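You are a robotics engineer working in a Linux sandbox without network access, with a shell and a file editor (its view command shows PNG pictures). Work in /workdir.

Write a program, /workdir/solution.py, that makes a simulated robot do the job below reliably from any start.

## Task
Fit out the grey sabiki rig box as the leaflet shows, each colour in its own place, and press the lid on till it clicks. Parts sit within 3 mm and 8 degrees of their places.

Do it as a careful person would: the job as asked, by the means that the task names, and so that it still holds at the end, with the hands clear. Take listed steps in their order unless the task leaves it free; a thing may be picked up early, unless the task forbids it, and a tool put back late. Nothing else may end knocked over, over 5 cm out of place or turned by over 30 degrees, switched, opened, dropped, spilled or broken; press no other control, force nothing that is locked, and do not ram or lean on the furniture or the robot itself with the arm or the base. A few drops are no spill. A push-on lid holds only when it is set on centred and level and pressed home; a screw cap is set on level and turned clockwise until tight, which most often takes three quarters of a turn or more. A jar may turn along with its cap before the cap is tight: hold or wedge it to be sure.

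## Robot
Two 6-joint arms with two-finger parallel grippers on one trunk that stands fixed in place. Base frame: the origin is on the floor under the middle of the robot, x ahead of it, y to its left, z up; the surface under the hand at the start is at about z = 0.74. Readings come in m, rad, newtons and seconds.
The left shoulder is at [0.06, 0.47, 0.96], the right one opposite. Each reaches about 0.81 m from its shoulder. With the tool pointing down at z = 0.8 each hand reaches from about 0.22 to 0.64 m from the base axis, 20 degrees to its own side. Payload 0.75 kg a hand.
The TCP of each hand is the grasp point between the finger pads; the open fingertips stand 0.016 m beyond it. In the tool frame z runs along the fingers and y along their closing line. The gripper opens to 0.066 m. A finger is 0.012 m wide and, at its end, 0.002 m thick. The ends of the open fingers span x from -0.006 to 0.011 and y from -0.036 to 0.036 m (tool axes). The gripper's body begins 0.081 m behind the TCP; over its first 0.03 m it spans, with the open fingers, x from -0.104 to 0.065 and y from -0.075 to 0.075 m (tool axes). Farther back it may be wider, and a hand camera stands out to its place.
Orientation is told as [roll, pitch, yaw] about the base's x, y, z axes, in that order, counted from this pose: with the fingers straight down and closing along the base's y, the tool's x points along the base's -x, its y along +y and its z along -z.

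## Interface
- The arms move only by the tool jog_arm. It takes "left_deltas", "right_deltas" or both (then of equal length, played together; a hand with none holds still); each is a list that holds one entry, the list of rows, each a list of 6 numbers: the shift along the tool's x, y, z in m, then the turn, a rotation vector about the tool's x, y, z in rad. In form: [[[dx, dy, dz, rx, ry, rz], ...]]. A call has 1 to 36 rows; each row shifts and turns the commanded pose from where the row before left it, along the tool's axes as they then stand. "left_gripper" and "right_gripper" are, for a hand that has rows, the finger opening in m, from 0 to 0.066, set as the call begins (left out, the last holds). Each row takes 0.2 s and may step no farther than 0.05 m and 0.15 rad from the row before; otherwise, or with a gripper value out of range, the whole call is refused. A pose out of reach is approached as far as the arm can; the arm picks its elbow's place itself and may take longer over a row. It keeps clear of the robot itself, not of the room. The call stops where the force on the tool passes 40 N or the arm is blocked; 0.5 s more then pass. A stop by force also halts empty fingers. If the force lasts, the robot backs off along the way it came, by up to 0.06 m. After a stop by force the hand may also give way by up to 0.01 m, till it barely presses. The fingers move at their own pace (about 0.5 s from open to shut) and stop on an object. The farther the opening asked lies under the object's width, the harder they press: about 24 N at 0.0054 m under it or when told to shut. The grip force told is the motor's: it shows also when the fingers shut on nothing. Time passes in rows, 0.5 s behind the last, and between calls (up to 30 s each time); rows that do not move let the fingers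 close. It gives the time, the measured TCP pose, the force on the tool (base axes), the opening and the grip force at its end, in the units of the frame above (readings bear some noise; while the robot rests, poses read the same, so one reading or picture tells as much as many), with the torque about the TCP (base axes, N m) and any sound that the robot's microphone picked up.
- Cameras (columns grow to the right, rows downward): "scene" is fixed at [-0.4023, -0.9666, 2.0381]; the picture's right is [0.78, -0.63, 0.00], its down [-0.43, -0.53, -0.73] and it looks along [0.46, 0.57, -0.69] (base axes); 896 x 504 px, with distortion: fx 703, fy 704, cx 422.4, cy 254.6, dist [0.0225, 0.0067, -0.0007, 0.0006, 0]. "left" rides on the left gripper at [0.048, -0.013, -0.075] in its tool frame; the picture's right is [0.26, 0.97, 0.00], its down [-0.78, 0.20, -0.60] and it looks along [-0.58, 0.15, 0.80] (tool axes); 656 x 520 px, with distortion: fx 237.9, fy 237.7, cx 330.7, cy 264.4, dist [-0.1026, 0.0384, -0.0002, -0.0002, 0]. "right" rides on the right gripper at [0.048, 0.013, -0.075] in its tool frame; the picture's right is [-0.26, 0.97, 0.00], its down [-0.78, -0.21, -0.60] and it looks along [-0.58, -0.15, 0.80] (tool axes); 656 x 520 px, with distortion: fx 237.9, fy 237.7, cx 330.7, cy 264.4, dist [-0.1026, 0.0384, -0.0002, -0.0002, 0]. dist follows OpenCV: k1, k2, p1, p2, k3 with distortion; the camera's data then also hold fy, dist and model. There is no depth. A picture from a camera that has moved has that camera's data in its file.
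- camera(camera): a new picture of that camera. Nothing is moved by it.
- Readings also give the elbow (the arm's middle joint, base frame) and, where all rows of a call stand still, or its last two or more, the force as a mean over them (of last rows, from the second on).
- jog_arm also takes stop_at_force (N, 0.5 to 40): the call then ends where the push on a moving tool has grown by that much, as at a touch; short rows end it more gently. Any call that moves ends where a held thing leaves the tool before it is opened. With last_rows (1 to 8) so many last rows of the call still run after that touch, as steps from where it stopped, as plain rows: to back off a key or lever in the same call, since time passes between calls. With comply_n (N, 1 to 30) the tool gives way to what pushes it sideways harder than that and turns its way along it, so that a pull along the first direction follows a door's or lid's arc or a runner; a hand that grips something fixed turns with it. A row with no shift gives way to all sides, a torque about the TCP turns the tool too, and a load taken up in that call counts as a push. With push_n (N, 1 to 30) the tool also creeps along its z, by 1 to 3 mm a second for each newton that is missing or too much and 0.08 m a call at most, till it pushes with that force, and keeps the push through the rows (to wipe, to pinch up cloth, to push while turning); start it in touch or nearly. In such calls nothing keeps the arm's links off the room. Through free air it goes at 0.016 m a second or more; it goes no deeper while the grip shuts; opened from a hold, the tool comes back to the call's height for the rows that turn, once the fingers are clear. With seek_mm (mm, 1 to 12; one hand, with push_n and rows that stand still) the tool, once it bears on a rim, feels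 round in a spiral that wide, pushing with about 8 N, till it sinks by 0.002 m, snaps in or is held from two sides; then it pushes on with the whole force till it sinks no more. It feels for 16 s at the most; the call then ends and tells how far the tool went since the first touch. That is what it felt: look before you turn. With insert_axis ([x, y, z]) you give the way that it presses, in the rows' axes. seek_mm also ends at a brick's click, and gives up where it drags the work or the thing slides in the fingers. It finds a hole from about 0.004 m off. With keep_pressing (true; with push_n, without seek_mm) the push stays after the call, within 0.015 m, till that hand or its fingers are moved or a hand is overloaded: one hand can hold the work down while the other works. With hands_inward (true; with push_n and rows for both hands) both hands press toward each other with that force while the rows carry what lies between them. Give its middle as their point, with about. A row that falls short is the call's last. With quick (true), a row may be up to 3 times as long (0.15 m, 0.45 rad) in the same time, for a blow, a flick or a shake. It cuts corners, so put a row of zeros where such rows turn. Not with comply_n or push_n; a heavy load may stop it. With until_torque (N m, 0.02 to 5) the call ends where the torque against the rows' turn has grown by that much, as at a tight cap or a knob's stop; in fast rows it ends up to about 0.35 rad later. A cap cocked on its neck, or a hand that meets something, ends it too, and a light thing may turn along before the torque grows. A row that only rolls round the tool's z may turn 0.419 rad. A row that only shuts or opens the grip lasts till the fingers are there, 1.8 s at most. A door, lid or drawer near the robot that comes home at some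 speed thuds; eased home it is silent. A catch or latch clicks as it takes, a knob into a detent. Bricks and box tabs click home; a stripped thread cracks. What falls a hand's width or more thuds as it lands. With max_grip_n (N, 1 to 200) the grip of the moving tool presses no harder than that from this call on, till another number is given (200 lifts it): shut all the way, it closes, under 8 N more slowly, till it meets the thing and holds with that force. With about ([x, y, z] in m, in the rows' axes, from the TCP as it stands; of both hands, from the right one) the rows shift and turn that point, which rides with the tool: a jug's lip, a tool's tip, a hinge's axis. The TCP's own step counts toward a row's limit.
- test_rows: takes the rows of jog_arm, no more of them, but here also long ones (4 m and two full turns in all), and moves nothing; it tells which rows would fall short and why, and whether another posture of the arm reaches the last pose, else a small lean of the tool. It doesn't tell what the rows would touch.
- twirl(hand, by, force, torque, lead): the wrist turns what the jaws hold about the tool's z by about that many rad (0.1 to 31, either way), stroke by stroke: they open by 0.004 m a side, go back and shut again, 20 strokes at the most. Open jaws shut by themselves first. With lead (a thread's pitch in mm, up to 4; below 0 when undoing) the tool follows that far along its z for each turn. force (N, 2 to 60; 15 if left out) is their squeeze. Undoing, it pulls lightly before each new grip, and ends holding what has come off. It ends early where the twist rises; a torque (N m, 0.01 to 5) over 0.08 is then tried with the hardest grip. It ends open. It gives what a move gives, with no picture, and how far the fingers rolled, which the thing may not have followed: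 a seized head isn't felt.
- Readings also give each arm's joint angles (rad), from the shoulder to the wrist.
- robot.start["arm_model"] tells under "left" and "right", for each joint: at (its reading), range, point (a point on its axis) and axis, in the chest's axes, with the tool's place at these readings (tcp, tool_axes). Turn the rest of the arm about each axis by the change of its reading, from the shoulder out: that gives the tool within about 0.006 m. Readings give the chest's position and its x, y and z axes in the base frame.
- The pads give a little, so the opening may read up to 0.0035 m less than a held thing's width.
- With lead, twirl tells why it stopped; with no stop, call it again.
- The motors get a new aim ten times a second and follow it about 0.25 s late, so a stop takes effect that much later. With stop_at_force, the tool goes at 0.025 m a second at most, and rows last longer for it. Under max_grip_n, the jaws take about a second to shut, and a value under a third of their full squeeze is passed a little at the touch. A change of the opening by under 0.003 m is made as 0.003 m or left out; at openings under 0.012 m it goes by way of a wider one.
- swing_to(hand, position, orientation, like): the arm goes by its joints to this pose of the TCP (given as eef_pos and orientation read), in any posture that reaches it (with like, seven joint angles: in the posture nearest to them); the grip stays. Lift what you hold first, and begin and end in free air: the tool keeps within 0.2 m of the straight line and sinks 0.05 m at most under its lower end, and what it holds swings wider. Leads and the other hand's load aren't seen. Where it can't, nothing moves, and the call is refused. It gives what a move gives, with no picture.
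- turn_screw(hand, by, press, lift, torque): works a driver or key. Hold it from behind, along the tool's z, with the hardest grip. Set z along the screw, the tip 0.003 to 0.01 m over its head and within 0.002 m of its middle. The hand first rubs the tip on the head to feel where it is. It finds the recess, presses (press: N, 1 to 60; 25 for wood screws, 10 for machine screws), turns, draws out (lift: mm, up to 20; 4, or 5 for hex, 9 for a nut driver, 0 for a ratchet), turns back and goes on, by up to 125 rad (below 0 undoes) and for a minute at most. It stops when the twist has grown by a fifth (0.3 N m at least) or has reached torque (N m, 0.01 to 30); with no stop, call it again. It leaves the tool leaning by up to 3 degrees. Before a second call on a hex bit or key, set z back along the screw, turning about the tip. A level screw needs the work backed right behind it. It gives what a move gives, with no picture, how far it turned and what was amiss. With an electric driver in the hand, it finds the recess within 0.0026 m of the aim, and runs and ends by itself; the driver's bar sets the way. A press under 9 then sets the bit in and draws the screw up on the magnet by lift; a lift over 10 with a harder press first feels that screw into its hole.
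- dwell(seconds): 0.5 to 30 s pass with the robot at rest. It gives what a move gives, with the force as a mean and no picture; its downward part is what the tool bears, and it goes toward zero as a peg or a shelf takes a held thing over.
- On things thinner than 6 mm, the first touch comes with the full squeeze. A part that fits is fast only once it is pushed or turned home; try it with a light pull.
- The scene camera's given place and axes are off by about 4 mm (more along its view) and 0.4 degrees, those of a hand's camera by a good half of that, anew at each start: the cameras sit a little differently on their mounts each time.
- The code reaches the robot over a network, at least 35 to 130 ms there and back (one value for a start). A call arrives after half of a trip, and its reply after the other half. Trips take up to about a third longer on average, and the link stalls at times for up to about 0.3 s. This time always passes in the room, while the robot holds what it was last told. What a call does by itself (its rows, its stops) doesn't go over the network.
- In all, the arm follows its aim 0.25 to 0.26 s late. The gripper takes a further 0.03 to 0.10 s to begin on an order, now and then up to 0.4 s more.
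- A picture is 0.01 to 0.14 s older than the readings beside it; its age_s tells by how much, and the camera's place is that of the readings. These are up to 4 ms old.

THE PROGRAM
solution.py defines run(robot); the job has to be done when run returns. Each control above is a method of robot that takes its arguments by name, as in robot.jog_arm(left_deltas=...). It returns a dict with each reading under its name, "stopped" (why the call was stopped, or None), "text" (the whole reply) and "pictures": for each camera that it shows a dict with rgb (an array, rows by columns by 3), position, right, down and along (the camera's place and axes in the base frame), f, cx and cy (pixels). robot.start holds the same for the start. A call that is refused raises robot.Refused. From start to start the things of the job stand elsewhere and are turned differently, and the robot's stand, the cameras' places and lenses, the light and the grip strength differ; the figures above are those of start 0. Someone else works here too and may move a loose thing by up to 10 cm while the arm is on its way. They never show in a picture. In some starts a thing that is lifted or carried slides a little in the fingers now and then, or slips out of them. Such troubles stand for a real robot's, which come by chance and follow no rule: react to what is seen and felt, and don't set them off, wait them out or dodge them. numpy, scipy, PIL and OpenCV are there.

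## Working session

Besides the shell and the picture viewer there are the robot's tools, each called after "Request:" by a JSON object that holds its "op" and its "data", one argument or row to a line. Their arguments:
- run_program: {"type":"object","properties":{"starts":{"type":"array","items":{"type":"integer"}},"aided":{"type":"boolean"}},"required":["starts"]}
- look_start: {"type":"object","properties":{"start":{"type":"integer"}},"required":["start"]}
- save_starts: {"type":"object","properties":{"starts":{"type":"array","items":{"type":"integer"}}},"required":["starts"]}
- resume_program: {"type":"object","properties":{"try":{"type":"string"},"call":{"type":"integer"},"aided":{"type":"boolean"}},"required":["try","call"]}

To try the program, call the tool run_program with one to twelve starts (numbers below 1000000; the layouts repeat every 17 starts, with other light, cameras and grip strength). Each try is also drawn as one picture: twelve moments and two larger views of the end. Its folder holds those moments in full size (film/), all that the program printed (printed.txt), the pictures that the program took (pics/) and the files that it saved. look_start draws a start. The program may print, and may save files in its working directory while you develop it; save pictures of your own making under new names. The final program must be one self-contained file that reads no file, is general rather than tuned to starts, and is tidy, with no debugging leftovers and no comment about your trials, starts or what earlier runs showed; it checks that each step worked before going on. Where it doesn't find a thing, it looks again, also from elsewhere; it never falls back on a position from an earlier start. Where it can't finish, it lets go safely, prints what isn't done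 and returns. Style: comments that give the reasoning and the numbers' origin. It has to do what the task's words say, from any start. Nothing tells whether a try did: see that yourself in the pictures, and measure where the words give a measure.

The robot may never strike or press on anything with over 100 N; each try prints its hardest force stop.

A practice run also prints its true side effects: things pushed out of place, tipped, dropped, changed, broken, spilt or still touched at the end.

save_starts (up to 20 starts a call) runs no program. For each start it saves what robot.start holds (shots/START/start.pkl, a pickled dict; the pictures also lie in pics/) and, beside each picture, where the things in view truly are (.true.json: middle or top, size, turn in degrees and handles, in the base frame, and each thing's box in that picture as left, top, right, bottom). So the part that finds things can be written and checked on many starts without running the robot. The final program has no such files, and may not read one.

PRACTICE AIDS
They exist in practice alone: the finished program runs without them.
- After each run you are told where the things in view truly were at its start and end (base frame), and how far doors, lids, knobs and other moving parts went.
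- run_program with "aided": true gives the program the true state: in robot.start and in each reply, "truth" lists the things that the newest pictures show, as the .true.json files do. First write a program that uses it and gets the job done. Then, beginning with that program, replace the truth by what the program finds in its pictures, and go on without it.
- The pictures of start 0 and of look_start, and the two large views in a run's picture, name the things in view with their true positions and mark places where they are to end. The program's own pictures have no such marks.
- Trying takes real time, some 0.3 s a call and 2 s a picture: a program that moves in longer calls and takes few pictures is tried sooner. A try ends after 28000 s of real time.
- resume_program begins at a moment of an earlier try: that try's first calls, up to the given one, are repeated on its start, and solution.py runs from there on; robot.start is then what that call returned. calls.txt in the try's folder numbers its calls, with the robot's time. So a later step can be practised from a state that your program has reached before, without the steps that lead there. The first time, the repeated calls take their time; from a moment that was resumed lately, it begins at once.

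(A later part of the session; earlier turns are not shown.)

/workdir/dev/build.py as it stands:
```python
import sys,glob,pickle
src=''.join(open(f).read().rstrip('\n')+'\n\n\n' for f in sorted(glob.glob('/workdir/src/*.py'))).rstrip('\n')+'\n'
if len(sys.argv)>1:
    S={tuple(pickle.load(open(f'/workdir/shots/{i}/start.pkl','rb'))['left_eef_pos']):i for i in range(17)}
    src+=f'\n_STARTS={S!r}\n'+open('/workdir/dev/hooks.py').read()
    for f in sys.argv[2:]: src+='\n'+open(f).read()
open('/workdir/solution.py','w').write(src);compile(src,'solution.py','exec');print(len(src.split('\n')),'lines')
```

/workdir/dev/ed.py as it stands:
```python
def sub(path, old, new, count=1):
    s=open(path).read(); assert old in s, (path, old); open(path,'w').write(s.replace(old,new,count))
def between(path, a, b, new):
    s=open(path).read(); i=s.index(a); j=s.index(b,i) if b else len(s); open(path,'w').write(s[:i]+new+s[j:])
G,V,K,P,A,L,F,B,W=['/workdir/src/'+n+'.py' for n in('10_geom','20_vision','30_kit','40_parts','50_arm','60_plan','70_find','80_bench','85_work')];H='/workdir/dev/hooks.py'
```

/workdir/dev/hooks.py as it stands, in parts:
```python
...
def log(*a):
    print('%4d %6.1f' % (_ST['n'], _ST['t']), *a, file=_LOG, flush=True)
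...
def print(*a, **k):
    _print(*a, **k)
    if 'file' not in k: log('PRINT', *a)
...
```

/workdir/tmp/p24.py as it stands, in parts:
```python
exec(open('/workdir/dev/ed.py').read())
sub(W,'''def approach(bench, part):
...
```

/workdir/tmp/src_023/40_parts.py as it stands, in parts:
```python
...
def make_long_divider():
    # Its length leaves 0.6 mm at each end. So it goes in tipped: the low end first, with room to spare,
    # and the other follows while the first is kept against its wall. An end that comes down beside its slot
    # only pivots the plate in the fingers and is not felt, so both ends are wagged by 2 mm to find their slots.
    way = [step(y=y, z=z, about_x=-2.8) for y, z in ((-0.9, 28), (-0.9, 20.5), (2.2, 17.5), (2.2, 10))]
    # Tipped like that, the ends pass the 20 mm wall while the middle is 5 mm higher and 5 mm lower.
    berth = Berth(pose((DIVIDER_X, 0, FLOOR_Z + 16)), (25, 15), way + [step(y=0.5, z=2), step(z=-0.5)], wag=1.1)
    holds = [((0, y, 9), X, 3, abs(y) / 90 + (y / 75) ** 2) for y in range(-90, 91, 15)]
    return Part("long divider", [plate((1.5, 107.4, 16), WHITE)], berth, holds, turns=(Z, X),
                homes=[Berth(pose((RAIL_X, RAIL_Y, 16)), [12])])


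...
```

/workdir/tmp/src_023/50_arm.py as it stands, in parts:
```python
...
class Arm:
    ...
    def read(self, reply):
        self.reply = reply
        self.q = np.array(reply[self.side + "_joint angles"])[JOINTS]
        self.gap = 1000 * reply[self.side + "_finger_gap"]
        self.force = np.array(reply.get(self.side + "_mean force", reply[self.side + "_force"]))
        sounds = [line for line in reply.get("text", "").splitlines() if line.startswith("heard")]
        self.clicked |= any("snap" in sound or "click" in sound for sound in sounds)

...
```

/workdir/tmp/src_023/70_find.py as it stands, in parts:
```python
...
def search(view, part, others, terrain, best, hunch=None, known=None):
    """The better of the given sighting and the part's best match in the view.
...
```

```bash
cd /workdir && cat src/50_arm.py
```

```text
# ------------------------------------------------------------------ the arms

JOINTS = [0, 1, 3, 4, 5, 6]         # the third of the seven readings belongs to no joint


class Setback(Exception):
    """Something did not go as planned."""


def about(axis, angles):
    """Rotation matrices about a coordinate axis (0, 1, 2) for an array of angles."""
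    i, j = (axis + 1) % 3, (axis + 2) % 3
    result = np.zeros(np.shape(angles) + (3, 3))
    result[..., axis, axis] = 1
    result[..., i, i] = result[..., j, j] = np.cos(angles)
    result[..., j, i], result[..., i, j] = np.sin(angles), -np.sin(angles)
    return result


class Linkage:
    """The arm as its readings take it to be: waist, shoulder, elbow and a three-axis wrist."""

    def __init__(self, start, side):
        model = start["arm_model"][side]
        shoulder, elbow, wrist, tcp = 1000 * np.array([model["point"][i] for i in (1, 3, 5)] + [model["tcp"]])
        self.shoulder = shoulder + 1000 * np.array(start["chest position"])
        self.upper, self.fore, self.hand = np.linalg.norm([elbow - shoulder, wrist - elbow, tcp - wrist], axis=1)
        self.sense = np.sign(model["axis"][0][2])       # the left arm's rolling joints count the other way
        outward = about(2, self.sense * model["at"][0])[:, 0]
        self.crank = np.arctan2((elbow - shoulder) @ outward, (elbow - shoulder)[2]) - model["at"][1]
        self.limits = np.array(model["range"])[JOINTS].T

    def forward(self, q):
        q = np.moveaxis(q, -1, 0)
        waist = about(2, self.sense * q[0])
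        forearm = waist @ about(1, q[1] + q[2])
        axes = forearm @ about(2, self.sense * q[3]) @ about(1, q[4]) @ about(2, self.sense * q[5])
        result = np.tile(np.eye(4), q.shape[1:] + (1, 1))
        result[..., :3, :3] = axes
        result[..., :3, 3] = (self.shoulder + self.upper * (waist @ about(1, q[1] + self.crank))[..., 2]
                              + self.fore * forearm[..., 2] + self.hand * axes[..., 2])
        return result

    def reach(self, q):
        """How far out from the shoulder the wrist is."""
        return self.upper * np.sin(q[1] + self.crank) + self.fore * np.sin(q[1] + q[2])

    def stand_in(self, q):
        """The turns of the joints, the shoulder's being 1, that move a thing in the fingers the least."""
        slopes = np.array([difference(self.forward(q + 1e-5 * e), self.forward(q)) for e in np.eye(6)]).T
        slopes[3:] *= 50        # mm from the pads to a part's far end
        return np.insert(np.linalg.lstsq(np.delete(slopes, 1, 1), -slopes[:, 1], rcond=None)[0], 1, 1)

    def joints(self, tools):
        """Joint angles with the elbow up; for a pose out of reach, those with the elbow nearly straight."""
        x, y, z = np.moveaxis(tools[..., :3, 3] - self.hand * tools[..., :3, 2] - self.shoulder, -1, 0)
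        bend = np.arccos(((x * x + y * y + z * z - self.upper ** 2 - self.fore ** 2)
                          / (2 * self.upper * self.fore)).clip(-1, 0.985))
        waist = np.arctan2(y, x)
        lift = np.arctan2(np.hypot(x, y), z) - np.arctan2(self.fore * np.sin(bend), self.upper + self.fore * np.cos(bend))
        m = np.swapaxes(about(2, waist) @ about(1, lift + bend), -1, -2) @ tools[..., :3, :3]
        return np.stack([self.sense * waist, lift - self.crank, bend + self.crank,
                         self.sense * np.arctan2(m[..., 1, 2], m[..., 0, 2]), np.arccos(m[..., 2, 2].clip(-1, 1)),
                         self.sense * np.arctan2(m[..., 2, 1], -m[..., 2, 0])], -1)


class Calibration:
    """Where the hand truly is in kit axes for given joint readings, learnt from the pictures.

    A Kalman filter holds 18 errors: of the arm's footing, of each joint's zero and of the hand on the wrist.
    """

    ENCODER = 0.45e-3       # rad; the joints read in steps of 1.5 mrad
    DRIFT = 0.25e-3         # rad per picture, for what the 18 errors do not explain

    def __init__(self, links, kit_in_base, q):
        self.links = links
        self.footing = inverse(kit_in_base) @ pose(links.shoulder)
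        self.errors, self.cov = np.zeros(18), np.zeros((18, 18))
        # The hand is degrees off in its bearing but only millimetres in its place, so at a usual
        # posture the errors cancel, except for the 12 mm to which the scene camera finds the kit.
        cancel = np.eye(18)
        cancel[:3, 3:] = -self._linear(q)[0][:3, 3:]
        root = cancel * np.r_[[12.0] * 3, [0.015] * 3, [0.04] * 6, [3.0] * 3, [0.01] * 3]
        self.cov = self.doubt = root @ root.T
        self.learnt = False

    def _ends(self, errors):
        return nudged(self.footing, errors[:6]) @ pose(-self.links.shoulder), nudged(np.eye(4), errors[12:])

    def tool(self, q, errors=None):
        errors = self.errors if errors is None else errors
        foot, tip = self._ends(errors)
        return foot @ self.links.forward(q + errors[6:12]) @ tip

    def joints(self, tools):
        foot, tip = self._ends(self.errors)
        return self.links.joints(inverse(foot) @ tools @ inverse(tip)) - self.errors[6:12]

    def _linear(self, q):
        """The tool's derivatives by the errors, and the covariance of its pose."""
        now = self.tool(q)
        slopes = np.array([difference(self.tool(q, self.errors + 1e-5 * e), now) for e in np.eye(18)]).T / 1e-5
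        by_joints = slopes[:, 6:12]
        return slopes, slopes @ self.cov @ slopes.T + self.ENCODER ** 2 * by_joints @ by_joints.T + spread(0.15, 0.03)

    def spread(self, q):
        return self._linear(q)[1]

    def learn(self, q, match):
        """Take over a match that was made with spread(q) as its prior."""
        slopes, prior = self._linear(q)
        gain = self.cov @ slopes.T @ np.linalg.inv(prior)
        aim = nudged(self.tool(q), slopes @ gain @ difference(match.pose, self.tool(q)))
        self.errors = self.errors + gain @ difference(match.pose, self.tool(q))
        self.errors = self.errors + gain @ difference(aim, self.tool(q))        # what the linear step left over
        self.cov = self.cov - gain @ (prior - match.cov) @ gain.T
        self.cov[6:12, 6:12] += self.DRIFT ** 2 * np.eye(6)
        self.learnt = True

    def loosen(self, share):
        self.cov = self.cov + share ** 2 * self.doubt


def finger_shape(side):
    """A finger in tool axes with its tip on y = 0, from its outline in the hand's camera.

    Only its outer part is plain enough to be matched; the rest just hides what lies behind it.
    """
    def ring(z, x0, x1, y0, y1):
        return [(x0, side * y0, z), (x1, side * y0, z), (x1, side * y1, z), (x0, side * y1, z)]

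    waist = ring(-18, -13.3, 15.6, 3.2, 15.6)
    return Shape([Solid([ring(15.7, -1.2, 8.8, 0, 1.1), waist], (0, 0, 0)),
                  Solid([waist, ring(-52, -26, 23, 6.5, 31)], (0, 0, 0), drawn=False),
                  Solid([ring(-38, -20, 19, 5.5, 26), ring(-50, -26, 28, 6, 33), ring(-85, -26, 28, 6, 33)],
                        (0, 0, 0), drawn=False)])


FINGERS = {side: finger_shape(side) for side in (-1, 1)}
TIPS = np.array([(3.8, -8, 15.7), (3.8, 8, 15.7)])      # tool axes: two points between the fingertips
WIDE_OPEN = 66.0
TOOL_DOWN = np.diag([-1.0, 1.0, -1.0])


def eased(count):
    """Shares of a way that start and end gently."""
    share = np.arange(1, count + 1) / count
    return (share + share ** 2 * (3 - 2 * share)) / 2


def line(start, end, pace):
    """Poses on the straight way between two, about 'pace' mm apart."""
    way = difference(end, start)
    count = int(max(np.linalg.norm(way[:3]) / pace, np.linalg.norm(way[3:]) / 0.08)) + 1
    return [nudged(start, share * way) for share in np.arange(1, count + 1) / count]


class Load:
    """A part in the fingers, with its width between the pads and what the opening reads on it."""

    def __init__(self, part, where, width, gap):
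        self.part, self.width, self.gap = part, width, gap
        self.gripped = where    # tool axes: where it was gripped,
        self.seat = where       # where it was last seen to slide to,
        self.pose = where       # and where the newest picture shows it


class Arm:
    """One arm, moved in kit axes in spite of its soft, sticky joints.

    A joint rests anywhere within its play of its command plus a sag, and trails by that play when it moves.
    So commands lead by the play. The figures are from step tests; the sag is learnt further at each landing.
    """

    PLAY = 1e-3 * np.array([2.2, 0, 6.5, 3.5, 3.5, 3])
    SAG = 1e-3 * np.array([0, 4.5, 10, 0, -1.5, -1.5])
    BY_REACH = 1e-3 * np.array([0, 0.035, 0, 0, 0, 0])      # per mm: the shoulder bears more, the farther out
    STIFFNESS = np.array([400, 400, 300, 70, 70, 70])       # N m per rad
    ROLLING = np.array([True, False, False, True, False, True])
    DROP = 10           # mm of descent, after which every joint that takes part has used up its play

    def __init__(self, robot, side):
        self.robot, self.side = robot, side
        self.links, self.calibration = Linkage(robot.start, side), None
        # Parked, the hand hangs over its own end of the board, out of the other's way.
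        self.parked = self.links.joints(pose((300, 330 if side == "left" else -330, 1000), TOOL_DOWN))
        self.sag, self.lesson = self.SAG.copy(), None
        self.way = np.zeros(6)      # which way each joint was last driven
        self.clicked = False        # whether a click was heard since this was last reset
        self.read(robot.start)
        self.aim, self.aim_known = self.links.forward(self.q), False        # the commanded pose, in the base frame
        told = pose(1000 * np.array(robot.start[side + "_eef_pos"]),
                    Rotation.from_euler("xyz", robot.start[side + "_orientation"]).as_matrix() @ TOOL_DOWN)
        self.mount = inverse(told) @ View(robot.start["pictures"][side]).told
        self.load = None

    def read(self, reply):
        self.reply = reply
        self.q = np.array(reply[self.side + "_joint angles"])[JOINTS]
        self.gap = 1000 * reply[self.side + "_finger_gap"]
        self.force = np.array(reply.get(self.side + "_mean force", reply[self.side + "_force"]))
        sounds = [line for line in reply.get("text", "").splitlines() if line.startswith("heard")]
        self.clicked |= any("snap" in sound or "click" in sound for sound in sounds)

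    @property
    def tool(self):
        return self.calibration.tool(self.q)

    def fingers(self, tool):
        return [Body(shape, tool @ pose(side * self.gap / 2 * Y)) for side, shape in FINGERS.items()]

    def carried(self, tool):
        """The fingers and what they hold."""
        return self.fingers(tool) + ([Body(self.load.part.shape, tool @ self.load.pose)] if self.load else [])

    def load_points(self):
        return carry(self.load.pose, self.load.part.shape.points[::4]) if self.load else np.zeros((0, 3))

    def swing(self, q):
        """Go to a posture by an absolute command, after which the commanded pose is known for sure."""
        aim = self.links.forward(q)
        angles = Rotation.from_matrix(aim[:3, :3] @ TOOL_DOWN).as_euler("xyz")
        self.read(self.robot.swing_to(hand=self.side, position=(aim[:3, 3] / 1000).tolist(),
                                      orientation=angles.tolist(), like=np.insert(q, 2, 0).tolist()))
        self.aim, self.aim_known, self.lesson, self.way = aim, True, None, np.zeros(6)

    def lose_aim(self):
        """After a stop or a push the robot goes on from about where the tool is."""
        self.aim, self.aim_known, self.lesson, self.way = self.links.forward(self.q), False, None, np.zeros(6)

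    def send(self, aims, opening=None, **options):
        """Command these poses one after the other. Returns why the arm stopped short, or None."""
        rows = []
        for aim in aims:
            way = difference(aim, self.aim)
            for left in range(int(max(np.linalg.norm(way[:3]) / 49, np.linalg.norm(way[3:]) / 0.147)) + 1, 0, -1):
                shift, twist = difference(aim, self.aim).reshape(2, 3) @ self.aim[:3, :3] / left
                rows.append(np.r_[shift / 1000, twist].round(4))        # the robot takes four decimals
                self.aim = self.aim @ pose(1000 * rows[-1][:3], rotation(rows[-1][3:]))
        if opening is not None:
            options[self.side + "_gripper"] = float(np.clip(opening, 0, WIDE_OPEN)) / 1000
        for first in range(0, len(rows), 36):
            self.read(self.robot.jog_arm(**{self.side + "_deltas": [np.array(rows[first:first + 36]).tolist()]}, **options))
            stopped = self.reply["stopped"] or "out of reach" in self.reply["text"] and "the pose is out of reach"
            if stopped:
                self.lose_aim()
                return stopped
        return None

    def _band(self, q):
        """The joints' sag and play in a posture."""
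        more = self.BY_REACH * self.links.reach(q)
        return self.sag + more, self.PLAY + more

    def _learn_sag(self):
        """Learn from the last landing. This waits till the next move, as a picture may tell the joints more finely."""
        if self.lesson is not None:
            sag, play = self._band(self.q)
            lag = self.q - self.links.joints(self.aim) - sag
            news = np.where(self.lesson != 0, lag + self.lesson * play, lag - lag.clip(-play, play))
            if np.abs(news).max() < 0.025:      # more than that comes from touching something
                self.sag = (self.sag + 0.4 * news).clip(self.SAG - 0.02, self.SAG + 0.02)
            self.lesson = None

    def follow(self, tools, learn=False, sinking=False, **options):
        """Go through these tool poses, one a row. Returns why the arm stopped short, or None.

        Turning the shoulder back jerks the hand up by some 5 mm. So in sinking, the other joints stand in for it.
        """
        self._learn_sag()
        now = turned_at = self.q
        # A rolling joint is best commanded to the middle of its play, where the scatter does not move it.
        command = np.where(self.ROLLING, now - self.sag, self.links.joints(self.aim))
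        aims, way = [], np.where(self.ROLLING, 0, self.way)
        for goal in self.calibration.joints(np.array(tools)):
            if sinking and way[1] >= 0 and goal[1] < now[1]:
                goal = goal + (now[1] - goal[1]) * self.links.stand_in(now)
            sag, play = self._band(goal)
            onward = (goal - now) * way > 0
            moving = onward | (np.abs(goal - now) > 0.3 * play)     # turning round for less would only add error
            turned_at = np.where(moving & ~onward, now, turned_at)
            way, now = np.where(moving, np.sign(goal - now), way), np.where(moving, goal, now)
            command = np.where(moving, goal - sag + play * way, command)
            aims.append(self.links.forward(command))
        self.way = way
        stopped = self.send(aims + aims[-1:], **options)
        if learn and not stopped:
            self.lesson = way * (np.abs(now - turned_at) > 2e-3)
        return stopped

    def shift(self, goal, pace=6.0, **options):
        return self.follow(line(self.tool, goal, pace), **options)

    def land(self, goal, via=(), then=(), **options):
        """Come straight down on a pose, which is the one way to reach it within about half a millimetre."""
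        above = raised(goal, self.DROP)
        path = list(via) + line(via[-1] if len(via) else self.tool, above, 12) + [above] + line(above, goal, 4)
        return self.follow(path + ([goal] + list(then) if len(then) else []), learn=not len(then), **options)

    def miss(self, goal, points):
        """How far the points (tool axes) lie from where the goal has them: sideways at most, and their mean height."""
        off = carry(self.tool, points) - carry(goal, points)
        return np.linalg.norm(off[:, :2], axis=1).max(), off[:, 2].mean()

    def set_fingers(self, opening, **options):
        self._learn_sag()
        self.send([self.aim] * 2, opening, **options)

    def bear_down(self, force):
        """Bring the force on the tool toward this many N, straight up.

        A command that just lies deeper would also push sideways, since the arm is stiffest along its length.
        So each joint is led by the torque that is still missing there.
        """
        tip = self.links.forward(self.q) @ pose(TIPS.mean(0))
        levers = [(self.links.forward(self.q + 1e-4 * e) @ pose(TIPS.mean(0)) - tip)[:3, 3] / 0.1 for e in np.eye(6)]
        lead = np.array(levers) @ (self.force - force * Z) / self.STIFFNESS
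        command = self.links.joints(self.aim)
        return self.send([self.links.forward(command + share * lead) for share in (0.5, 1, 1, 1)])
```

```bash
cd /workdir && cat > tmp/t25.py <<'EOF'
import glob,re,numpy as np
np.set_printoptions(precision=1,suppress=True,linewidth=200)
R=[]
for f in sorted(glob.glob('runs/01[67]_*')+glob.glob('runs/02[023-9]_*')):
    cur=[];on=False
    for l in open(f+'/log.txt'):
        if ' pick long divider' in l: on=True
        elif ' pick ' in l: on=False
        if not on: continue
        m=re.search(r'passes \((.*?)\) (\w+) part off \((.*?)\)',l)
        if m: cur.append([float(x) for x in (m[1]+' '+m[3]).replace('|','').split()])
        m=re.search(r'GO_IN long divider (\w+) height 0 (\w+)',l)
        if m:
            if m[2]=='final': R.append((f[5:].replace('_start',':'),m[1]=='True',np.array(cur)))
            cur=[]
for ok in (True,False):
    S=[r for r in R if r[1]==ok and r[2][0,0]==0 and r[2][0,1]==-0.9]
    print(ok,len(S))
    for k in range(5):
        a=np.array([r[2][k,6:]-r[2][k,:6] for r in S if len(r[2])>k])
        print(' step',k,len(a),'mean',a.mean(0),'sd',a.std(0),'x pct',np.percentile(a[:,0],[5,25,50,75,95]))
for r in R:
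    if not r[1]: print(r[0],' '.join('(%.1f %.1f %.1f)'%tuple(x[6:9]) for x in r[2]))
EOF
python3 tmp/t25.py
```

```text
True 45
 step 0 45 mean [-0.7 -0.8 -3.3 -0.2  0.3 -0.2] sd [0.7 0.9 2.  0.2 0.2 0.2] x pct [-1.9 -1.2 -0.7 -0.3  0.5]
 step 1 45 mean [ 0.6 -0.9 -0.1 -0.2 -0.   0.1] sd [1.  0.7 1.3 0.1 0.2 0.2] x pct [-1.2  0.   0.6  1.1  2.2]
 step 2 45 mean [ 0.3 -1.4 -2.2 -0.2  0.2 -0.2] sd [0.7 0.7 1.9 0.2 0.2 0.1] x pct [-0.7 -0.2  0.2  0.7  1.5]
 step 3 45 mean [ 0.7  0.2  0.5 -1.   1.2  0.3] sd [0.8 0.7 2.8 0.4 0.2 0.2] x pct [-0.3  0.3  0.6  1.   2.6]
 step 4 45 mean [ 0.7  0.6  1.2 -0.8  1.2  0.2] sd [0.6 0.7 1.4 0.4 0.2 0.2] x pct [-0.2  0.3  0.7  1.1  1.6]
False 17
 step 0 17 mean [-0.2 -0.8 -4.  -0.2  0.3 -0.2] sd [0.5 0.9 2.2 0.2 0.2 0.1] x pct [-1.1 -0.6 -0.4  0.2  0.4]
 step 1 17 mean [ 2.4 -1.6  1.5 -0.1 -0.2  0. ] sd [1.5 2.1 2.5 0.3 0.2 0.2] x pct [0.1 1.  2.4 3.8 4.4]
 step 2 11 mean [ 2.4 -1.6  1.9  0.  -0.1  0.1] sd [1.  1.4 1.9 0.1 0.2 0.3] x pct [1.  2.  2.4 2.6 4.2]
 step 3 9 mean [ 3.   1.   8.6 -0.5  0.8  0.4] sd [1.1 1.9 1.8 0.2 0.3 0.3] x pct [1.6 2.1 2.7 3.6 4.8]
 step 4 7 mean [ 3.4  2.2 10.7  0.4  0.2  0.1] sd [1.  2.2 1.3 0.5 0.5 0.2] x pct [2.4 2.8 3.1 3.7 5. ]
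017:141 (0.1 -3.4 15.8) (4.1 -3.7 15.7) (4.6 -3.4 13.5) (5.4 -2.7 12.7) (5.6 -2.2 12.9)
017:152 (-0.4 0.5 18.1) (1.7 0.9 19.2) (2.4 1.2 13.4) (4.0 1.7 13.2) (3.7 3.8 10.6)
020:154 (-0.6 -2.0 15.5) (2.4 0.7 17.6) (2.2 1.1 9.3) (3.6 1.8 10.2)
020:154 (0.4 -2.4 16.7) (3.1 -1.6 17.7)
020:161 (-0.6 -3.2 16.5) (4.1 -2.8 17.2)
022:167 (-1.1 -0.9 11.8) (3.7 4.2 25.7)
022:167 (-0.6 -1.8 13.9) (2.0 3.2 22.6) (1.2 2.1 10.1) (1.6 4.7 9.7) (2.3 5.3 10.2)
022:167 (-0.4 -2.3 12.4) (0.1 3.0 20.8) (0.8 1.7 9.7) (1.7 3.4 10.1) (3.1 3.4 9.3)
022:167 (-0.1 -1.9 13.2) (2.2 2.9 21.4) (0.9 1.9 11.2) (2.0 3.3 9.6) (2.6 4.1 8.8)
022:167 (-3.8 -1.0 14.1) (0.2 3.6 20.3) (0.6 3.7 13.0) (1.5 3.6 11.5) (1.9 5.0 11.0)
022:167 (-1.1 0.2 15.5) (1.6 3.6 15.2) (1.0 4.4 11.2) (2.0 7.7 11.7)
022:167 (-2.3 -1.8 11.5) (0.9 0.2 18.0) (0.6 1.1 11.7) (1.6 2.6 11.0) (2.1 3.4 9.8)
022:172 (-0.7 -1.9 19.7) (0.6 0.7 18.1) (2.0 0.7 13.3) (2.1 1.5 9.0) (2.6 2.1 9.0)
022:172 (0.3 -2.5 16.8) (3.8 -1.0 20.4)
023:176 (-1.3 -0.8 13.9) (4.3 2.3 19.7)
023:177 (0.2 -0.9 17.7) (1.0 0.7 17.1) (3.8 0.4 13.6)
023:179 (0.1 -1.4 18.5) (0.1 0.4 17.9) (2.7 0.4 13.1) (3.2 1.5 13.2)
023:179 (-0.0 -0.6 18.5) (2.2 0.8 19.2) (2.4 0.4 10.7) (2.7 0.6 9.0) (3.6 1.6 10.3)
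023:179 (0.3 -2.0 17.1) (2.5 1.0 17.9) (2.0 0.5 9.7) (2.6 1.0 8.7) (2.9 1.6 9.0)
023:179 (1.0 -2.7 16.9) (0.9 1.9 17.8) (1.7 0.6 10.6) (2.9 1.6 9.1) (2.6 2.2 8.9)
023:185 (-0.4 -1.5 17.9) (0.6 2.1 15.3) (2.5 2.0 14.8)
023:185 (0.5 -2.1 19.0) (4.9 -1.4 20.2)
```

```bash
cd /workdir && ls dev; head -50 dev/e4.py dev/e5.py 2>/dev/null | cut -c1-200; cat src/60_plan.py | sed -n 120,236p
```

```text
D.json
armdata.py
build.py
cam.py
conf.py
dr.sh
e1.py
e2.py
e3.py
e4.py
e5.py
e6.py
ed.py
fake.py
far.py
fitD.py
fitF.py
gi.py
hooks.py
kin.py
ld.sh
lg.sh
lib.py
model0.py
ortho.py
ov.py
pairs.py
reg.py
show.py
sum.py
tconf.py
tconf.sh
tf2.sh
tfind.py
tmc.py
tplan.py
util.py
==> dev/e4.py <==
def experiment(robot):
    b=Bench(robot);rng=np.random.default_rng(1);out=[]
    for arm in b.arms:
        arm.swing(arm.parked);s=1 if arm.side=='left' else -1;n=0
        while n<350:
            p=np.array([rng.uniform(240,420),s*rng.uniform(-120,400),rng.uniform(765,830)])
            T=pose(p,rotation(Z*rng.uniform(-np.pi,np.pi)*0.6)@rotation(-Y*rng.uniform(10,62)*DEG)@rotation(Z*rng.uniform(-np.pi,np.pi))@TOOL_DOWN)
            q=arm.links.joints(T);low,high=arm.links.limits
            if np.minimum(q-low,high-q).min()<0.05 or q[4]<0.3: continue
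            rows=[];aim=arm.aim
            for k in range(1,7):
                g=arm.links.forward(arm.parked+(q-arm.parked)*k/6)
                sh,tw=difference(g,aim).reshape(2,3)@aim[:3,:3];rows.append(np.r_[sh/1000,tw].round(4).tolist());aim=g
            try: r=robot.test_rows(**{arm.side+'_deltas':[rows]})
            except robot.Refused as e: out.append((arm.side,T,q,'REFUSED '+str(e)));n+=1;continue
            out.append((arm.side,T,q,r['text']));n+=1
        arm.swing(arm.parked)
    _pk.dump(out,open('body.pkl','wb'))
    print(out[0][3][:300]);print(b.arms[0].links.hand,b.arms[0].links.fore,b.arms[0].links.upper)

==> dev/e5.py <==
def experiment(robot):
    b=Bench(robot);b.get_ready();b.survey()
    p=[p for p in b.parts if p.name=='long divider'][0];berth=p.berth
    for i in range(4):
        fit(b,p)
        if i<3:
            p.berth=p.homes[0];fit(b,p);p.berth=berth
    b.park()
        opening[rows[fits]] = opening_for(width, gap)
        rows = rows[~fits]
    cost[rows] = np.inf
    return cost, opening


def rate_grips(arm, terrain, part, poses, spare=0):
    """The cost of each of the part's grips (columns) at each of its poses (rows)."""
    cost = np.full((len(poses), len(part.grips)), np.inf)
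    ups = poses[:, 2, :3]
    # The hand comes straight down, so the fingers have to close about level, and it leans 60 degrees at most.
    fair = (ups @ part.grips[:, :3, 2].T < -0.49) & (np.abs(ups @ part.grips[:, :3, 1].T) < 0.3) & clear_grips(part)
    for width in np.unique(part.widths):
        rows, columns = np.nonzero(fair & (part.widths == width))
        if len(rows):
            tools = poses[rows] @ part.grips[columns]
            keys = np.rint(tools[:, :3].reshape(-1, 12) * np.tile([200, 200, 200, 5], 3) + 0.123) @ np.sqrt(np.arange(2, 14) + 0.37)
            _, firsts, copies = np.unique(keys, return_index=True, return_inverse=True)
            cost[rows, columns] = rate(arm, terrain, tools[firsts], width, spare)[0][copies] + part.grip_costs[columns] / 2
    return cost


@functools.cache
def clear_grips(part):
    """Which grips keep the gripper's body 4 mm off the part itself."""
    points = BODY_POINTS @ np.swapaxes(part.grips[:, :3, :3], 1, 2) + part.grips[:, None, :3, 3]
    low, high = part.shape.corners.min(0) - 4, part.shape.corners.max(0) + 4
    near = ((points > low) & (points < high)).all(-1)
    inside = np.zeros_like(near)
    for solid in part.shape.solids:
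        inside[near] |= (points[near] @ solid.normals.T - solid.offsets < 4).all(-1)
    return ~inside.any(1)


class Route:
    """The cheapest way of a part to its place: with one grip, or set down and taken anew up to twice."""

    REGRIP = 2.0

    def __init__(self, part, arms, terrain):
        self.part, self.arms, self.terrain = part, arms, terrain
        self.berths = [part.berth.at(where) for where in part.place @ part.twins]
        # A part from a holder keeps the bearing that it has there, which is the leaflet's.
        self.to_go = np.where(np.arange(len(self.berths)) > 0, 0.4 * bool(part.homes), 0.0)
        self.finals = len(self.berths)
        self.placing = self._rate(self.berths, part.spare)
        self.widened = False        # whether stops on the way have been taken into account
        self.short = 0              # mm by which the fingers may fall short of the picked grip

    def _rate(self, berths, spare):
        poses = np.array([berth.pose for berth in berths])
        return np.array([rate_grips(arm, self.terrain, self.part, poses, spare) for arm in self.arms])

    def _add_stops(self):
        part, stops = self.part, []
        for berth in part.relays:
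            if self.terrain.under(berth.pose[:3, 3], 0) < berth.pose[2, 3] - 8:     # no other part sits there
                stops += [berth.at(where) for where in berth.pose @ part.twins]
        if not part.relays or part.host is not None:
            for spot_at, room in self.terrain.free_spots():
                stops += [Berth(pose(spot_at) @ spin @ rest) for rest in part.rests for spin in spins(Z, 24)
                          if np.linalg.norm((rest[:3, :3] @ part.half)[:2]) + 5 < room]
        self.widened = True
        if not stops:
            return
        costs = self._rate(stops, self.short)
        self.berths[self.finals:] = stops
        self.placing = np.concatenate([self.placing[:, :self.finals], costs], 1)
        self.to_go = np.r_[self.to_go[:self.finals], np.full(len(stops), np.inf)]
        for _ in range(2):
            self.to_go[self.finals:] = self.REGRIP + (costs + self._onward()[:, None]).min((0, 2))

    def _onward(self):
        """For each arm and grip, the cost of all that follows the pick."""
        return (self.placing + self.to_go[:, None]).min(1)

    def pick(self, working, favoured=None):
        """The arm and the number of the grip to take the part with from where it is now, or None."""
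        bias = np.zeros((len(self.arms), len(self.part.grips)))
        bias += [[0.15 * (arm is not working)] for arm in self.arms]
        for arm, tool in self.part.grudges:
            alike = np.einsum("nij,ij->n", (self.part.pose @ self.part.grips)[:, :3, :3], tool[:3, :3]) > 2.8    # 26 degrees
            bias[self.arms.index(arm)] += 0.4 * alike
        if favoured is not None:
            bias[self.arms.index(favoured[0]), favoured[1]] -= 0.5
        # Where nothing else will do, the fingertips may come to rest on something a little short of the grip.
        for self.short in (0, 3):
            cost = self._rate([Berth(self.part.pose)], self.short)[:, 0] + bias
            if (cost + self._onward()).min() > self.REGRIP + 0.5:
                self._add_stops()
            total = cost + self._onward()
            if np.isfinite(total.min()):
                arm, grip = np.unravel_index(total.argmin(), total.shape)
                return self.arms[arm], grip
        return None

    def rule_out(self, berth):
        """Give up a berth, with its twins, for the present grip."""
        if not self.widened:
            self._add_stops()
        self.to_go[[np.allclose(other.pose[:3, 3], berth.pose[:3, 3]) for other in self.berths]] = np.inf

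    def berth_for(self, arm):
        """The berth to bring the part to as it sits in the hand, and whether that is its place; or None."""
        tools = np.array([berth.pose for berth in self.berths]) @ inverse(arm.load.pose)
        total = self.to_go.copy()
        for rows, spare in ((slice(self.finals), self.part.spare), (slice(self.finals, None), self.short)):
            total[rows] += rate(arm, self.terrain, tools[rows], arm.load.width, spare)[0]
        total[(tools[:, 2, 2] > -0.45) | (np.abs(tools[:, 2, 1]) > 0.3)] = np.inf
        if np.isfinite(total.min()):
            return self.berths[total.argmin()], total.argmin() < self.finals
        if not self.widened:
            self._add_stops()
            return self.berth_for(arm)
        return None
```

```bash
cd /workdir && cat > tmp/p26.py <<'EOF'
exec(open('/workdir/dev/ed.py').read())
sub(P,'((-0.9, 28), (-0.9, 20.5), (2.2, 17.5), (2.2, 10))','((-0.9, 28), (-0.9, 22.5), (2.2, 19.5), (2.2, 10))')
EOF
python3 tmp/p26.py && python3 dev/build.py dev dev/e5.py
```

```text
2502 lines
```

Request:
{"op": "run_program", "data": {
  "starts": [167,179,172,154,185,115]
}}

```text
start 167: the program ran to its end; ended at 306 s after 142 calls; force stops 0; side effects: none; picture: runs/024_start167/film.png
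truly, at the start (base frame, m): sinker rack middle [0.34, 0.085, 0.773], turned -90.0 degrees; thinnest pencil sinker middle [0.325, 0.24, 0.783], turned -90.0 degrees; thin pencil sinker middle [0.325, 0.32, 0.783], turned -90.0 degrees; thick pencil sinker middle [0.325, 0.2, 0.783], turned -90.0 degrees; thickest pencil sinker middle [0.325, 0.28, 0.783], turned -90.0 degrees; long divider middle [0.56, -0.24, 0.774], turned -90.0 degrees; short divider middle [0.34, -0.01, 0.775], turned -90.0 degrees; short divider middle [0.34, -0.055, 0.775], turned -90.0 degrees; green bead tube middle [0.335, -0.133, 0.781], turned 31.0 degrees; pink bead tube middle [0.384, 0.087, 0.781], turned 61.0 degrees; snap carton middle [0.341, -0.087, 0.782], turned 94.0 degrees; red rig winder middle [0.465, 0.229, 0.784], turned 0.0 degrees; orange rig winder middle [0.465, 0.331, 0.784], turned 0.0 degrees; yellow rig winder middle [0.465, 0.161, 0.784], turned 0.0 degrees; green rig winder middle [0.465, 0.297, 0.784], turned 0.0 degrees; teal rig winder middle [0.465, 0.365, 0.784], turned 0.0 degrees
truly, at the end (base frame, m): sinker rack middle [0.34, 0.085, 0.773], turned -90.0 degrees; thinnest pencil sinker middle [0.325, 0.24, 0.783], turned -90.0 degrees; thin pencil sinker middle [0.325, 0.32, 0.783], turned -90.0 degrees; thick pencil sinker middle [0.325, 0.2, 0.783], turned -90.0 degrees; thickest pencil sinker middle [0.325, 0.28, 0.783], turned -90.0 degrees; long divider middle [0.469, 0.011, 0.778], turned -90.0 degrees; short divider middle [0.34, -0.01, 0.775], turned -90.0 degrees; short divider middle [0.34, -0.055, 0.775], turned -90.0 degrees; green bead tube middle [0.335, -0.133, 0.781], turned 31.0 degrees; pink bead tube middle [0.384, 0.087,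 0.781], turned 61.0 degrees; snap carton middle [0.341, -0.087, 0.782], turned 94.0 degrees; red rig winder middle [0.465, 0.229, 0.785], turned 180.0 degrees; orange rig winder middle [0.465, 0.331, 0.785], turned 180.0 degrees; yellow rig winder middle [0.465, 0.161, 0.785], turned 180.0 degrees; green rig winder middle [0.465, 0.297, 0.785], turned 180.0 degrees; teal rig winder middle [0.465, 0.365, 0.785], turned 180.0 degrees

start 179: the program ran to its end; ended at 967 s after 470 calls; force stops 0; side effects: none; picture: runs/024_start179/film.png
truly, at the start (base frame, m): sinker rack middle [0.38, 0.062, 0.773], turned -78.0 degrees; thinnest pencil sinker middle [0.325, 0.24, 0.783], turned -90.0 degrees; thin pencil sinker middle [0.325, 0.32, 0.783], turned -90.0 degrees; thick pencil sinker middle [0.325, 0.2, 0.783], turned -90.0 degrees; thickest pencil sinker middle [0.325, 0.28, 0.783], turned -90.0 degrees; long divider middle [0.56, -0.24, 0.774], turned -90.0 degrees; short divider middle [0.34, -0.01, 0.775], turned -90.0 degrees; short divider middle [0.34, -0.055, 0.775], turned -90.0 degrees; green bead tube middle [0.35, -0.153, 0.781], turned 69.0 degrees; pink bead tube middle [0.376, -0.22, 0.781], turned 177.0 degrees; snap carton middle [0.385, -0.03, 0.782], turned -2.0 degrees; red rig winder middle [0.465, 0.229, 0.784], turned 0.0 degrees; orange rig winder middle [0.465, 0.331, 0.784], turned 0.0 degrees; yellow rig winder middle [0.465, 0.161, 0.784], turned 0.0 degrees; green rig winder middle [0.465, 0.297, 0.784], turned 0.0 degrees; teal rig winder middle [0.465, 0.365, 0.784], turned 0.0 degrees
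truly, at the end (base frame, m): sinker rack middle [0.38, 0.062, 0.773], turned -78.0 degrees; thinnest pencil sinker middle [0.325, 0.24, 0.783], turned -90.0 degrees; thin pencil sinker middle [0.325, 0.32, 0.783], turned -90.0 degrees; thick pencil sinker middle [0.325, 0.2, 0.783], turned -90.0 degrees; thickest pencil sinker middle [0.325, 0.28, 0.783], turned -90.0 degrees; long divider middle [0.468, 0.01, 0.778], turned -90.0 degrees; short divider middle [0.34, -0.01, 0.775], turned -90.0 degrees; short divider middle [0.34, -0.055, 0.775], turned -90.0 degrees; green bead tube middle [0.35, -0.153, 0.781], turned 69.0 degrees; pink bead tube middle [0.376, -0.22, 0.781], turned 177.0 degrees; snap carton middle [0.385, -0.03, 0.782], turned -2.0 degrees; red rig winder middle [0.465, 0.229, 0.785], turned 180.0 degrees; orange rig winder middle [0.465, 0.331, 0.785], turned 180.0 degrees; yellow rig winder middle [0.465, 0.161, 0.785], turned 180.0 degrees; green rig winder middle [0.465, 0.297, 0.785], turned 180.0 degrees; teal rig winder middle [0.465, 0.365, 0.785], turned 180.0 degrees

start 172: the program ran to its end; ended at 1805 s after 902 calls; force stops 0; side effects: none; picture: runs/024_start172/film.png
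truly, at the start (base frame, m): sinker rack middle [0.328, 0.04, 0.773], turned -24.0 degrees; thinnest pencil sinker middle [0.325, 0.24, 0.783], turned -90.0 degrees; thin pencil sinker middle [0.325, 0.32, 0.783], turned -90.0 degrees; thick pencil sinker middle [0.325, 0.2, 0.783], turned -90.0 degrees; thickest pencil sinker middle [0.325, 0.28, 0.783], turned -90.0 degrees; long divider middle [0.56, -0.24, 0.774], turned -90.0 degrees; short divider middle [0.34, -0.01, 0.775], turned -90.0 degrees; short divider middle [0.34, -0.055, 0.775], turned -90.0 degrees; green bead tube middle [0.32, -0.171, 0.781], turned 0.0 degrees; pink bead tube middle [0.573, 0.06, 0.781], turned 85.0 degrees; snap carton middle [0.368, -0.157, 0.782], turned 12.0 degrees; red rig winder middle [0.465, 0.229, 0.784], turned 0.0 degrees; orange rig winder middle [0.465, 0.331, 0.784], turned 0.0 degrees; yellow rig winder middle [0.465, 0.161, 0.784], turned 0.0 degrees; green rig winder middle [0.465, 0.297, 0.784], turned 0.0 degrees; teal rig winder middle [0.465, 0.365, 0.784], turned 0.0 degrees
truly, at the end (base frame, m): sinker rack middle [0.327, 0.041, 0.773], turned -24.0 degrees; thinnest pencil sinker middle [0.325, 0.241, 0.783], turned -90.0 degrees; thin pencil sinker middle [0.325, 0.321, 0.783], turned -90.0 degrees; thick pencil sinker middle [0.324, 0.201, 0.783], turned -90.0 degrees; thickest pencil sinker middle [0.325, 0.281, 0.783], turned -90.0 degrees; long divider middle [0.558, -0.205, 0.774], turned -90.0 degrees; short divider middle [0.339, -0.009, 0.775], turned -90.0 degrees; short divider middle [0.339, -0.054, 0.775], turned -90.0 degrees; green bead tube middle [0.319, -0.17, 0.781], turned 0.0 degrees; pink bead tube middle [0.572, 0.06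, 0.781], turned 85.0 degrees; snap carton middle [0.367, -0.156, 0.782], turned 12.0 degrees; red rig winder middle [0.465, 0.229, 0.785], turned 180.0 degrees; orange rig winder middle [0.465, 0.331, 0.785], turned 180.0 degrees; yellow rig winder middle [0.463, 0.162, 0.784], turned 180.0 degrees; green rig winder middle [0.465, 0.297, 0.785], turned 180.0 degrees; teal rig winder middle [0.465, 0.365, 0.785], turned 180.0 degrees

start 154: the program ran to its end; ended at 280 s after 135 calls; force stops 0; side effects: none; picture: runs/024_start154/film.png
truly, at the start (base frame, m): sinker rack middle [0.34, 0.135, 0.773], turned -90.0 degrees; thinnest pencil sinker middle [0.325, 0.29, 0.783], turned -90.0 degrees; thin pencil sinker middle [0.325, 0.37, 0.783], turned -90.0 degrees; thick pencil sinker middle [0.325, 0.25, 0.783], turned -90.0 degrees; thickest pencil sinker middle [0.325, 0.33, 0.783], turned -90.0 degrees; long divider middle [0.56, -0.19, 0.774], turned -90.0 degrees; short divider middle [0.34, 0.04, 0.775], turned -90.0 degrees; short divider middle [0.34, -0.005, 0.775], turned -90.0 degrees; green bead tube middle [0.318, -0.162, 0.781], turned -38.0 degrees; pink bead tube middle [0.372, -0.164, 0.781], turned -87.0 degrees; snap carton middle [0.567, -0.044, 0.782], turned -113.0 degrees; red rig winder middle [0.465, 0.279, 0.784], turned 0.0 degrees; orange rig winder middle [0.465, 0.381, 0.784], turned 0.0 degrees; yellow rig winder middle [0.465, 0.211, 0.784], turned 0.0 degrees; green rig winder middle [0.465, 0.347, 0.784], turned 0.0 degrees; teal rig winder middle [0.465, 0.415, 0.784], turned 0.0 degrees
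truly, at the end (base frame, m): sinker rack middle [0.34, 0.135, 0.773], turned -90.0 degrees; thinnest pencil sinker middle [0.325, 0.29, 0.783], turned -90.0 degrees; thin pencil sinker middle [0.325, 0.37, 0.783], turned -90.0 degrees; thick pencil sinker middle [0.325, 0.25, 0.783], turned -90.0 degrees; thickest pencil sinker middle [0.325, 0.33, 0.783], turned -90.0 degrees; long divider middle [0.469, 0.061, 0.778], turned -90.0 degrees; short divider middle [0.34, 0.04, 0.775], turned -90.0 degrees; short divider middle [0.34, -0.005, 0.775], turned -90.0 degrees; green bead tube middle [0.318, -0.162, 0.781], turned -38.0 degrees; pink bead tube middle [0.372, -0.164, 0.781], turned -87.0 degrees; red rig winder middle [0.465, 0.279, 0.785], turned 0.0 degrees; orange rig winder middle [0.465, 0.381, 0.785], turned 0.0 degrees; yellow rig winder middle [0.465, 0.211, 0.785], turned 0.0 degrees; green rig winder middle [0.465, 0.347, 0.785], turned 0.0 degrees; teal rig winder middle [0.465, 0.415, 0.785], turned 0.0 degrees; blue rig winder middle [0.465, 0.245, 0.785], turned 0.0 degrees

start 185: the program ran to its end; ended at 338 s after 160 calls; force stops 0; side effects: none; picture: runs/024_start185/film.png
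truly, at the start (base frame, m): sinker rack middle [0.39, 0.135, 0.773], turned -90.0 degrees; thinnest pencil sinker middle [0.375, 0.29, 0.783], turned -90.0 degrees; thin pencil sinker middle [0.375, 0.37, 0.783], turned -90.0 degrees; thick pencil sinker middle [0.375, 0.25, 0.783], turned -90.0 degrees; thickest pencil sinker middle [0.375, 0.33, 0.783], turned -90.0 degrees; long divider middle [0.61, -0.19, 0.774], turned -90.0 degrees; short divider middle [0.39, 0.04, 0.775], turned -90.0 degrees; short divider middle [0.39, -0.005, 0.775], turned -90.0 degrees; green bead tube middle [0.419, -0.093, 0.781], turned -19.0 degrees; pink bead tube middle [0.447, 0.073, 0.781], turned 91.0 degrees; snap carton middle [0.418, -0.145, 0.782], turned -167.0 degrees; red rig winder middle [0.515, 0.279, 0.784], turned 0.0 degrees; orange rig winder middle [0.515, 0.381, 0.784], turned 0.0 degrees; yellow rig winder middle [0.515, 0.211, 0.784], turned 0.0 degrees; green rig winder middle [0.515, 0.347, 0.784], turned 0.0 degrees; teal rig winder middle [0.515, 0.415, 0.784], turned 0.0 degrees
truly, at the end (base frame, m): sinker rack middle [0.389, 0.135, 0.773], turned -90.0 degrees; thinnest pencil sinker middle [0.375, 0.29, 0.783], turned -90.0 degrees; thick pencil sinker middle [0.375, 0.25, 0.783], turned -90.0 degrees; thickest pencil sinker middle [0.375, 0.33, 0.783], turned -90.0 degrees; long divider middle [0.518, 0.06, 0.778], turned -90.0 degrees; short divider middle [0.389, 0.04, 0.775], turned -90.0 degrees; short divider middle [0.389, -0.005, 0.775], turned -90.0 degrees; green bead tube middle [0.418, -0.093, 0.781], turned -19.0 degrees; pink bead tube middle [0.446, 0.073, 0.781], turned 91.0 degrees; snap carton middle [0.417, -0.145,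 0.782], turned -167.0 degrees; red rig winder middle [0.515, 0.279, 0.785], turned 180.0 degrees; orange rig winder middle [0.515, 0.381, 0.785], turned 180.0 degrees; yellow rig winder middle [0.515, 0.211, 0.785], turned 180.0 degrees; green rig winder middle [0.515, 0.347, 0.785], turned 180.0 degrees; blue rig winder middle [0.515, 0.245, 0.785], turned 180.0 degrees; purple rig winder middle [0.515, 0.313, 0.785], turned 180.0 degrees

start 115: the program ran to its end; ended at 3567 s after 1333 calls; force stops 0; side effects: none; picture: runs/024_start115/film.png
truly, at the start (base frame, m): sinker rack middle [0.34, 0.085, 0.773], turned -90.0 degrees; thinnest pencil sinker middle [0.325, 0.24, 0.783], turned -90.0 degrees; thin pencil sinker middle [0.325, 0.32, 0.783], turned -90.0 degrees; thick pencil sinker middle [0.325, 0.2, 0.783], turned -90.0 degrees; thickest pencil sinker middle [0.325, 0.28, 0.783], turned -90.0 degrees; long divider middle [0.56, -0.24, 0.774], turned -90.0 degrees; short divider middle [0.34, -0.01, 0.775], turned -90.0 degrees; short divider middle [0.34, -0.055, 0.775], turned -90.0 degrees; green bead tube middle [0.364, -0.159, 0.781], turned 25.0 degrees; pink bead tube middle [0.388, 0.063, 0.781], turned -6.0 degrees; snap carton middle [0.365, -0.268, 0.782], turned 59.0 degrees; red rig winder middle [0.465, 0.229, 0.784], turned 0.0 degrees; orange rig winder middle [0.465, 0.331, 0.784], turned 0.0 degrees; yellow rig winder middle [0.465, 0.161, 0.784], turned 0.0 degrees; green rig winder middle [0.465, 0.297, 0.784], turned 0.0 degrees; teal rig winder middle [0.465, 0.365, 0.784], turned 0.0 degrees
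truly, at the end (base frame, m): sinker rack middle [0.34, 0.085, 0.773], turned -90.0 degrees; thinnest pencil sinker middle [0.325, 0.24, 0.783], turned -90.0 degrees; thin pencil sinker middle [0.325, 0.32, 0.783], turned -90.0 degrees; thick pencil sinker middle [0.325, 0.2, 0.783], turned -90.0 degrees; thickest pencil sinker middle [0.325, 0.28, 0.783], turned -90.0 degrees; long divider middle [0.336, -0.311, 0.759], turned -79.0 degrees; short divider middle [0.34, -0.01, 0.775], turned -90.0 degrees; short divider middle [0.34, -0.055, 0.775], turned -90.0 degrees; green bead tube middle [0.364, -0.159, 0.781], turned 25.0 degrees; pink bead tube middle [0.388, 0.063, 0.781], turned -6.0 degrees; snap carton middle [0.365, -0.268, 0.782], turned 60.0 degrees; red rig winder middle [0.465, 0.229, 0.785], turned 180.0 degrees; orange rig winder middle [0.465, 0.331, 0.785], turned 180.0 degrees; yellow rig winder middle [0.465, 0.161, 0.785], turned 180.0 degrees; green rig winder middle [0.465, 0.297, 0.785], turned 180.0 degrees; teal rig winder middle [0.465, 0.365, 0.785], turned 180.0 degrees
long divider: it does not go in as it is held
long divider: the fingers have no room around it
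long divider: the fingers have no room around it
long divider: the fingers have no room around it
long divider: the fingers have no room around it
long divider: the fingers have no room around it
long divider: the fingers have no room around it
long divider: the fingers have no room around it
long divider: the fingers have no room around it
long divider: the fingers have no room around it
long divider: the fingers have no room around it
long divider: the fingers have no room around it
long divider: the fingers have no room around it
long divider: the fingers have no room around it
long divider: the fingers have no room around it
long divider: the fingers have no room around it
long divider: the fingers have no room around it
long divider: the fingers have no room around it
long divider: the fingers have no room around it
long divider: the fingers have no room around it
long divider: the fingers have no room around it
long divider: the fingers have no room around it
long divider: the fingers have no room around it
long divider: the fingers have no room around it
long divider: the fingers have no room around it
```

```bash
cd /workdir && cat > tmp/t26.py <<'EOF'
import glob,re,sys,numpy as np
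np.set_printoptions(precision=1,suppress=True,linewidth=200)
for f in sorted(glob.glob('runs/%s*'%sys.argv[1])):
    cur=[];out=[];print(f)
    for l in open(f+'/log.txt'):
        m=re.search(r"pick long divider \('(\w+)', (\d+)",l)
        if m: out.append('\n [%s %s%s]'%(l.split()[0],m[1][0],m[2]))
        m=re.search(r'passes \((.*?)\) (\w+) part off \((.*?)\)',l)
        if m: cur.append([float(x) for x in (m[1]+' '+m[3]).replace('|','').split()])
        m=re.search(r'GO_IN long divider (\w+) height 0 (\w+)',l)
        if m:
            big=abs(cur[0][3])>1
            out.append(('' if big else 'home-')+('ok' if m[1]=='True' else 'F%d'%(len(cur)-1))+('' if m[2]=='final' else '(relay)'))
            if len(sys.argv)>2 and big: out.append(' '.join('(%.1f %.1f %.1f)'%tuple(x[6:9]) for x in cur)+'\n    ')
            cur=[]
    print(' '.join(out)[:6000])
EOF
python3 tmp/t26.py 024
```

```text
runs/024_start115

 [19 r582] F2 F1 F1 F4 F0 ok 
 [71 r584] home-ok 
 [83 r582] F2 F2 F0 F0 F0 F0 F0 home-F1(relay) home-F1(relay) home-F1(relay) home-F1(relay) home-F1(relay) home-F1(relay) home-F1(relay)
runs/024_start154

 [21 r584] ok 
 [38 r584] home-ok 
 [50 r584] ok 
 [67 r584] home-ok 
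 [79 r584] F1 ok 
 [105 r584] home-ok 
 [117 r584] ok
runs/024_start167

 [19 r580] ok 
 [38 r582] home-ok 
 [51 r582] ok 
 [74 r582] home-ok 
 [86 r582] ok 
 [105 r580] 
 [107 r582] home-ok 
 [123 r582] ok
runs/024_start172

 [19 r582] ok 
 [44 r582] home-ok 
 [56 r582] ok 
 [89 r584] home-ok 
 [104 r582] ok 
 [123 r582] home-F0 home-ok 
 [140 r582] F4 F3 F1 F4 F3 F3 F4 home-F1(relay) home-ok(relay) 
 [226 r582] F4 F4 F4 F4 F4 F4 F4 home-ok(relay) 
 [315 r582] F4 F4 F4 F3 F4 F4 F4 home-ok(relay) 
 [396 r582] F3 F3 F4 F4 F3 F4 F3 home-F1(relay) home-ok(relay) 
 [481 r582] F4 F3 F3 F3 F4 F4 F4 home-F1(relay) home-F0(relay) home-F0(relay) home-ok(relay) 
 [579 r582] F4 F3 F3 F3 F3 F3 F3 home-F1(relay) home-ok(relay) 
 [657 r582] F4 F2 F2 F2 F2 F2 F2 home-F1(relay) home-ok(relay) 
 [731 r582] F2 F2 F2 F2 F2 F2 F2 home-F0(relay) home-ok(relay) 
 [808 r582] F1 F2 F2 F2 F2 F2 F2 home-F1(relay) home-F0(relay) home-F1(relay) home-F1(relay) home-ok(relay)
runs/024_start179

 [32 r582] ok 
 [56 r582] home-ok 
 [70 r582] ok 
 [87 r582] home-ok 
 [102 r582] 
 [106 r582] F2 F3 F3 F3 F3 F4 F4 home-ok(relay) 
 [183 r582] F4 F4 F3 F3 F3 F4 F3 home-ok(relay) 
 [257 r582] F4 F4 F4 F4 F3 F4 F3 home-ok(relay) 
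 [336 r582] F3 F3 F3 F3 F2 F4 F3 home-ok(relay) 
 [409 r582] ok 
 [430 r582] home-ok 
 [442 r582] ok
runs/024_start185

 [19 r200] F3 ok 
 [54 l582] ok 
 [71 r1049] home-ok 
 [84 r1049] ok 
 [101 r1049] home-ok 
 [113 r1049] ok 
 [130 r1049] home-ok 
 [142 r1049] ok
```

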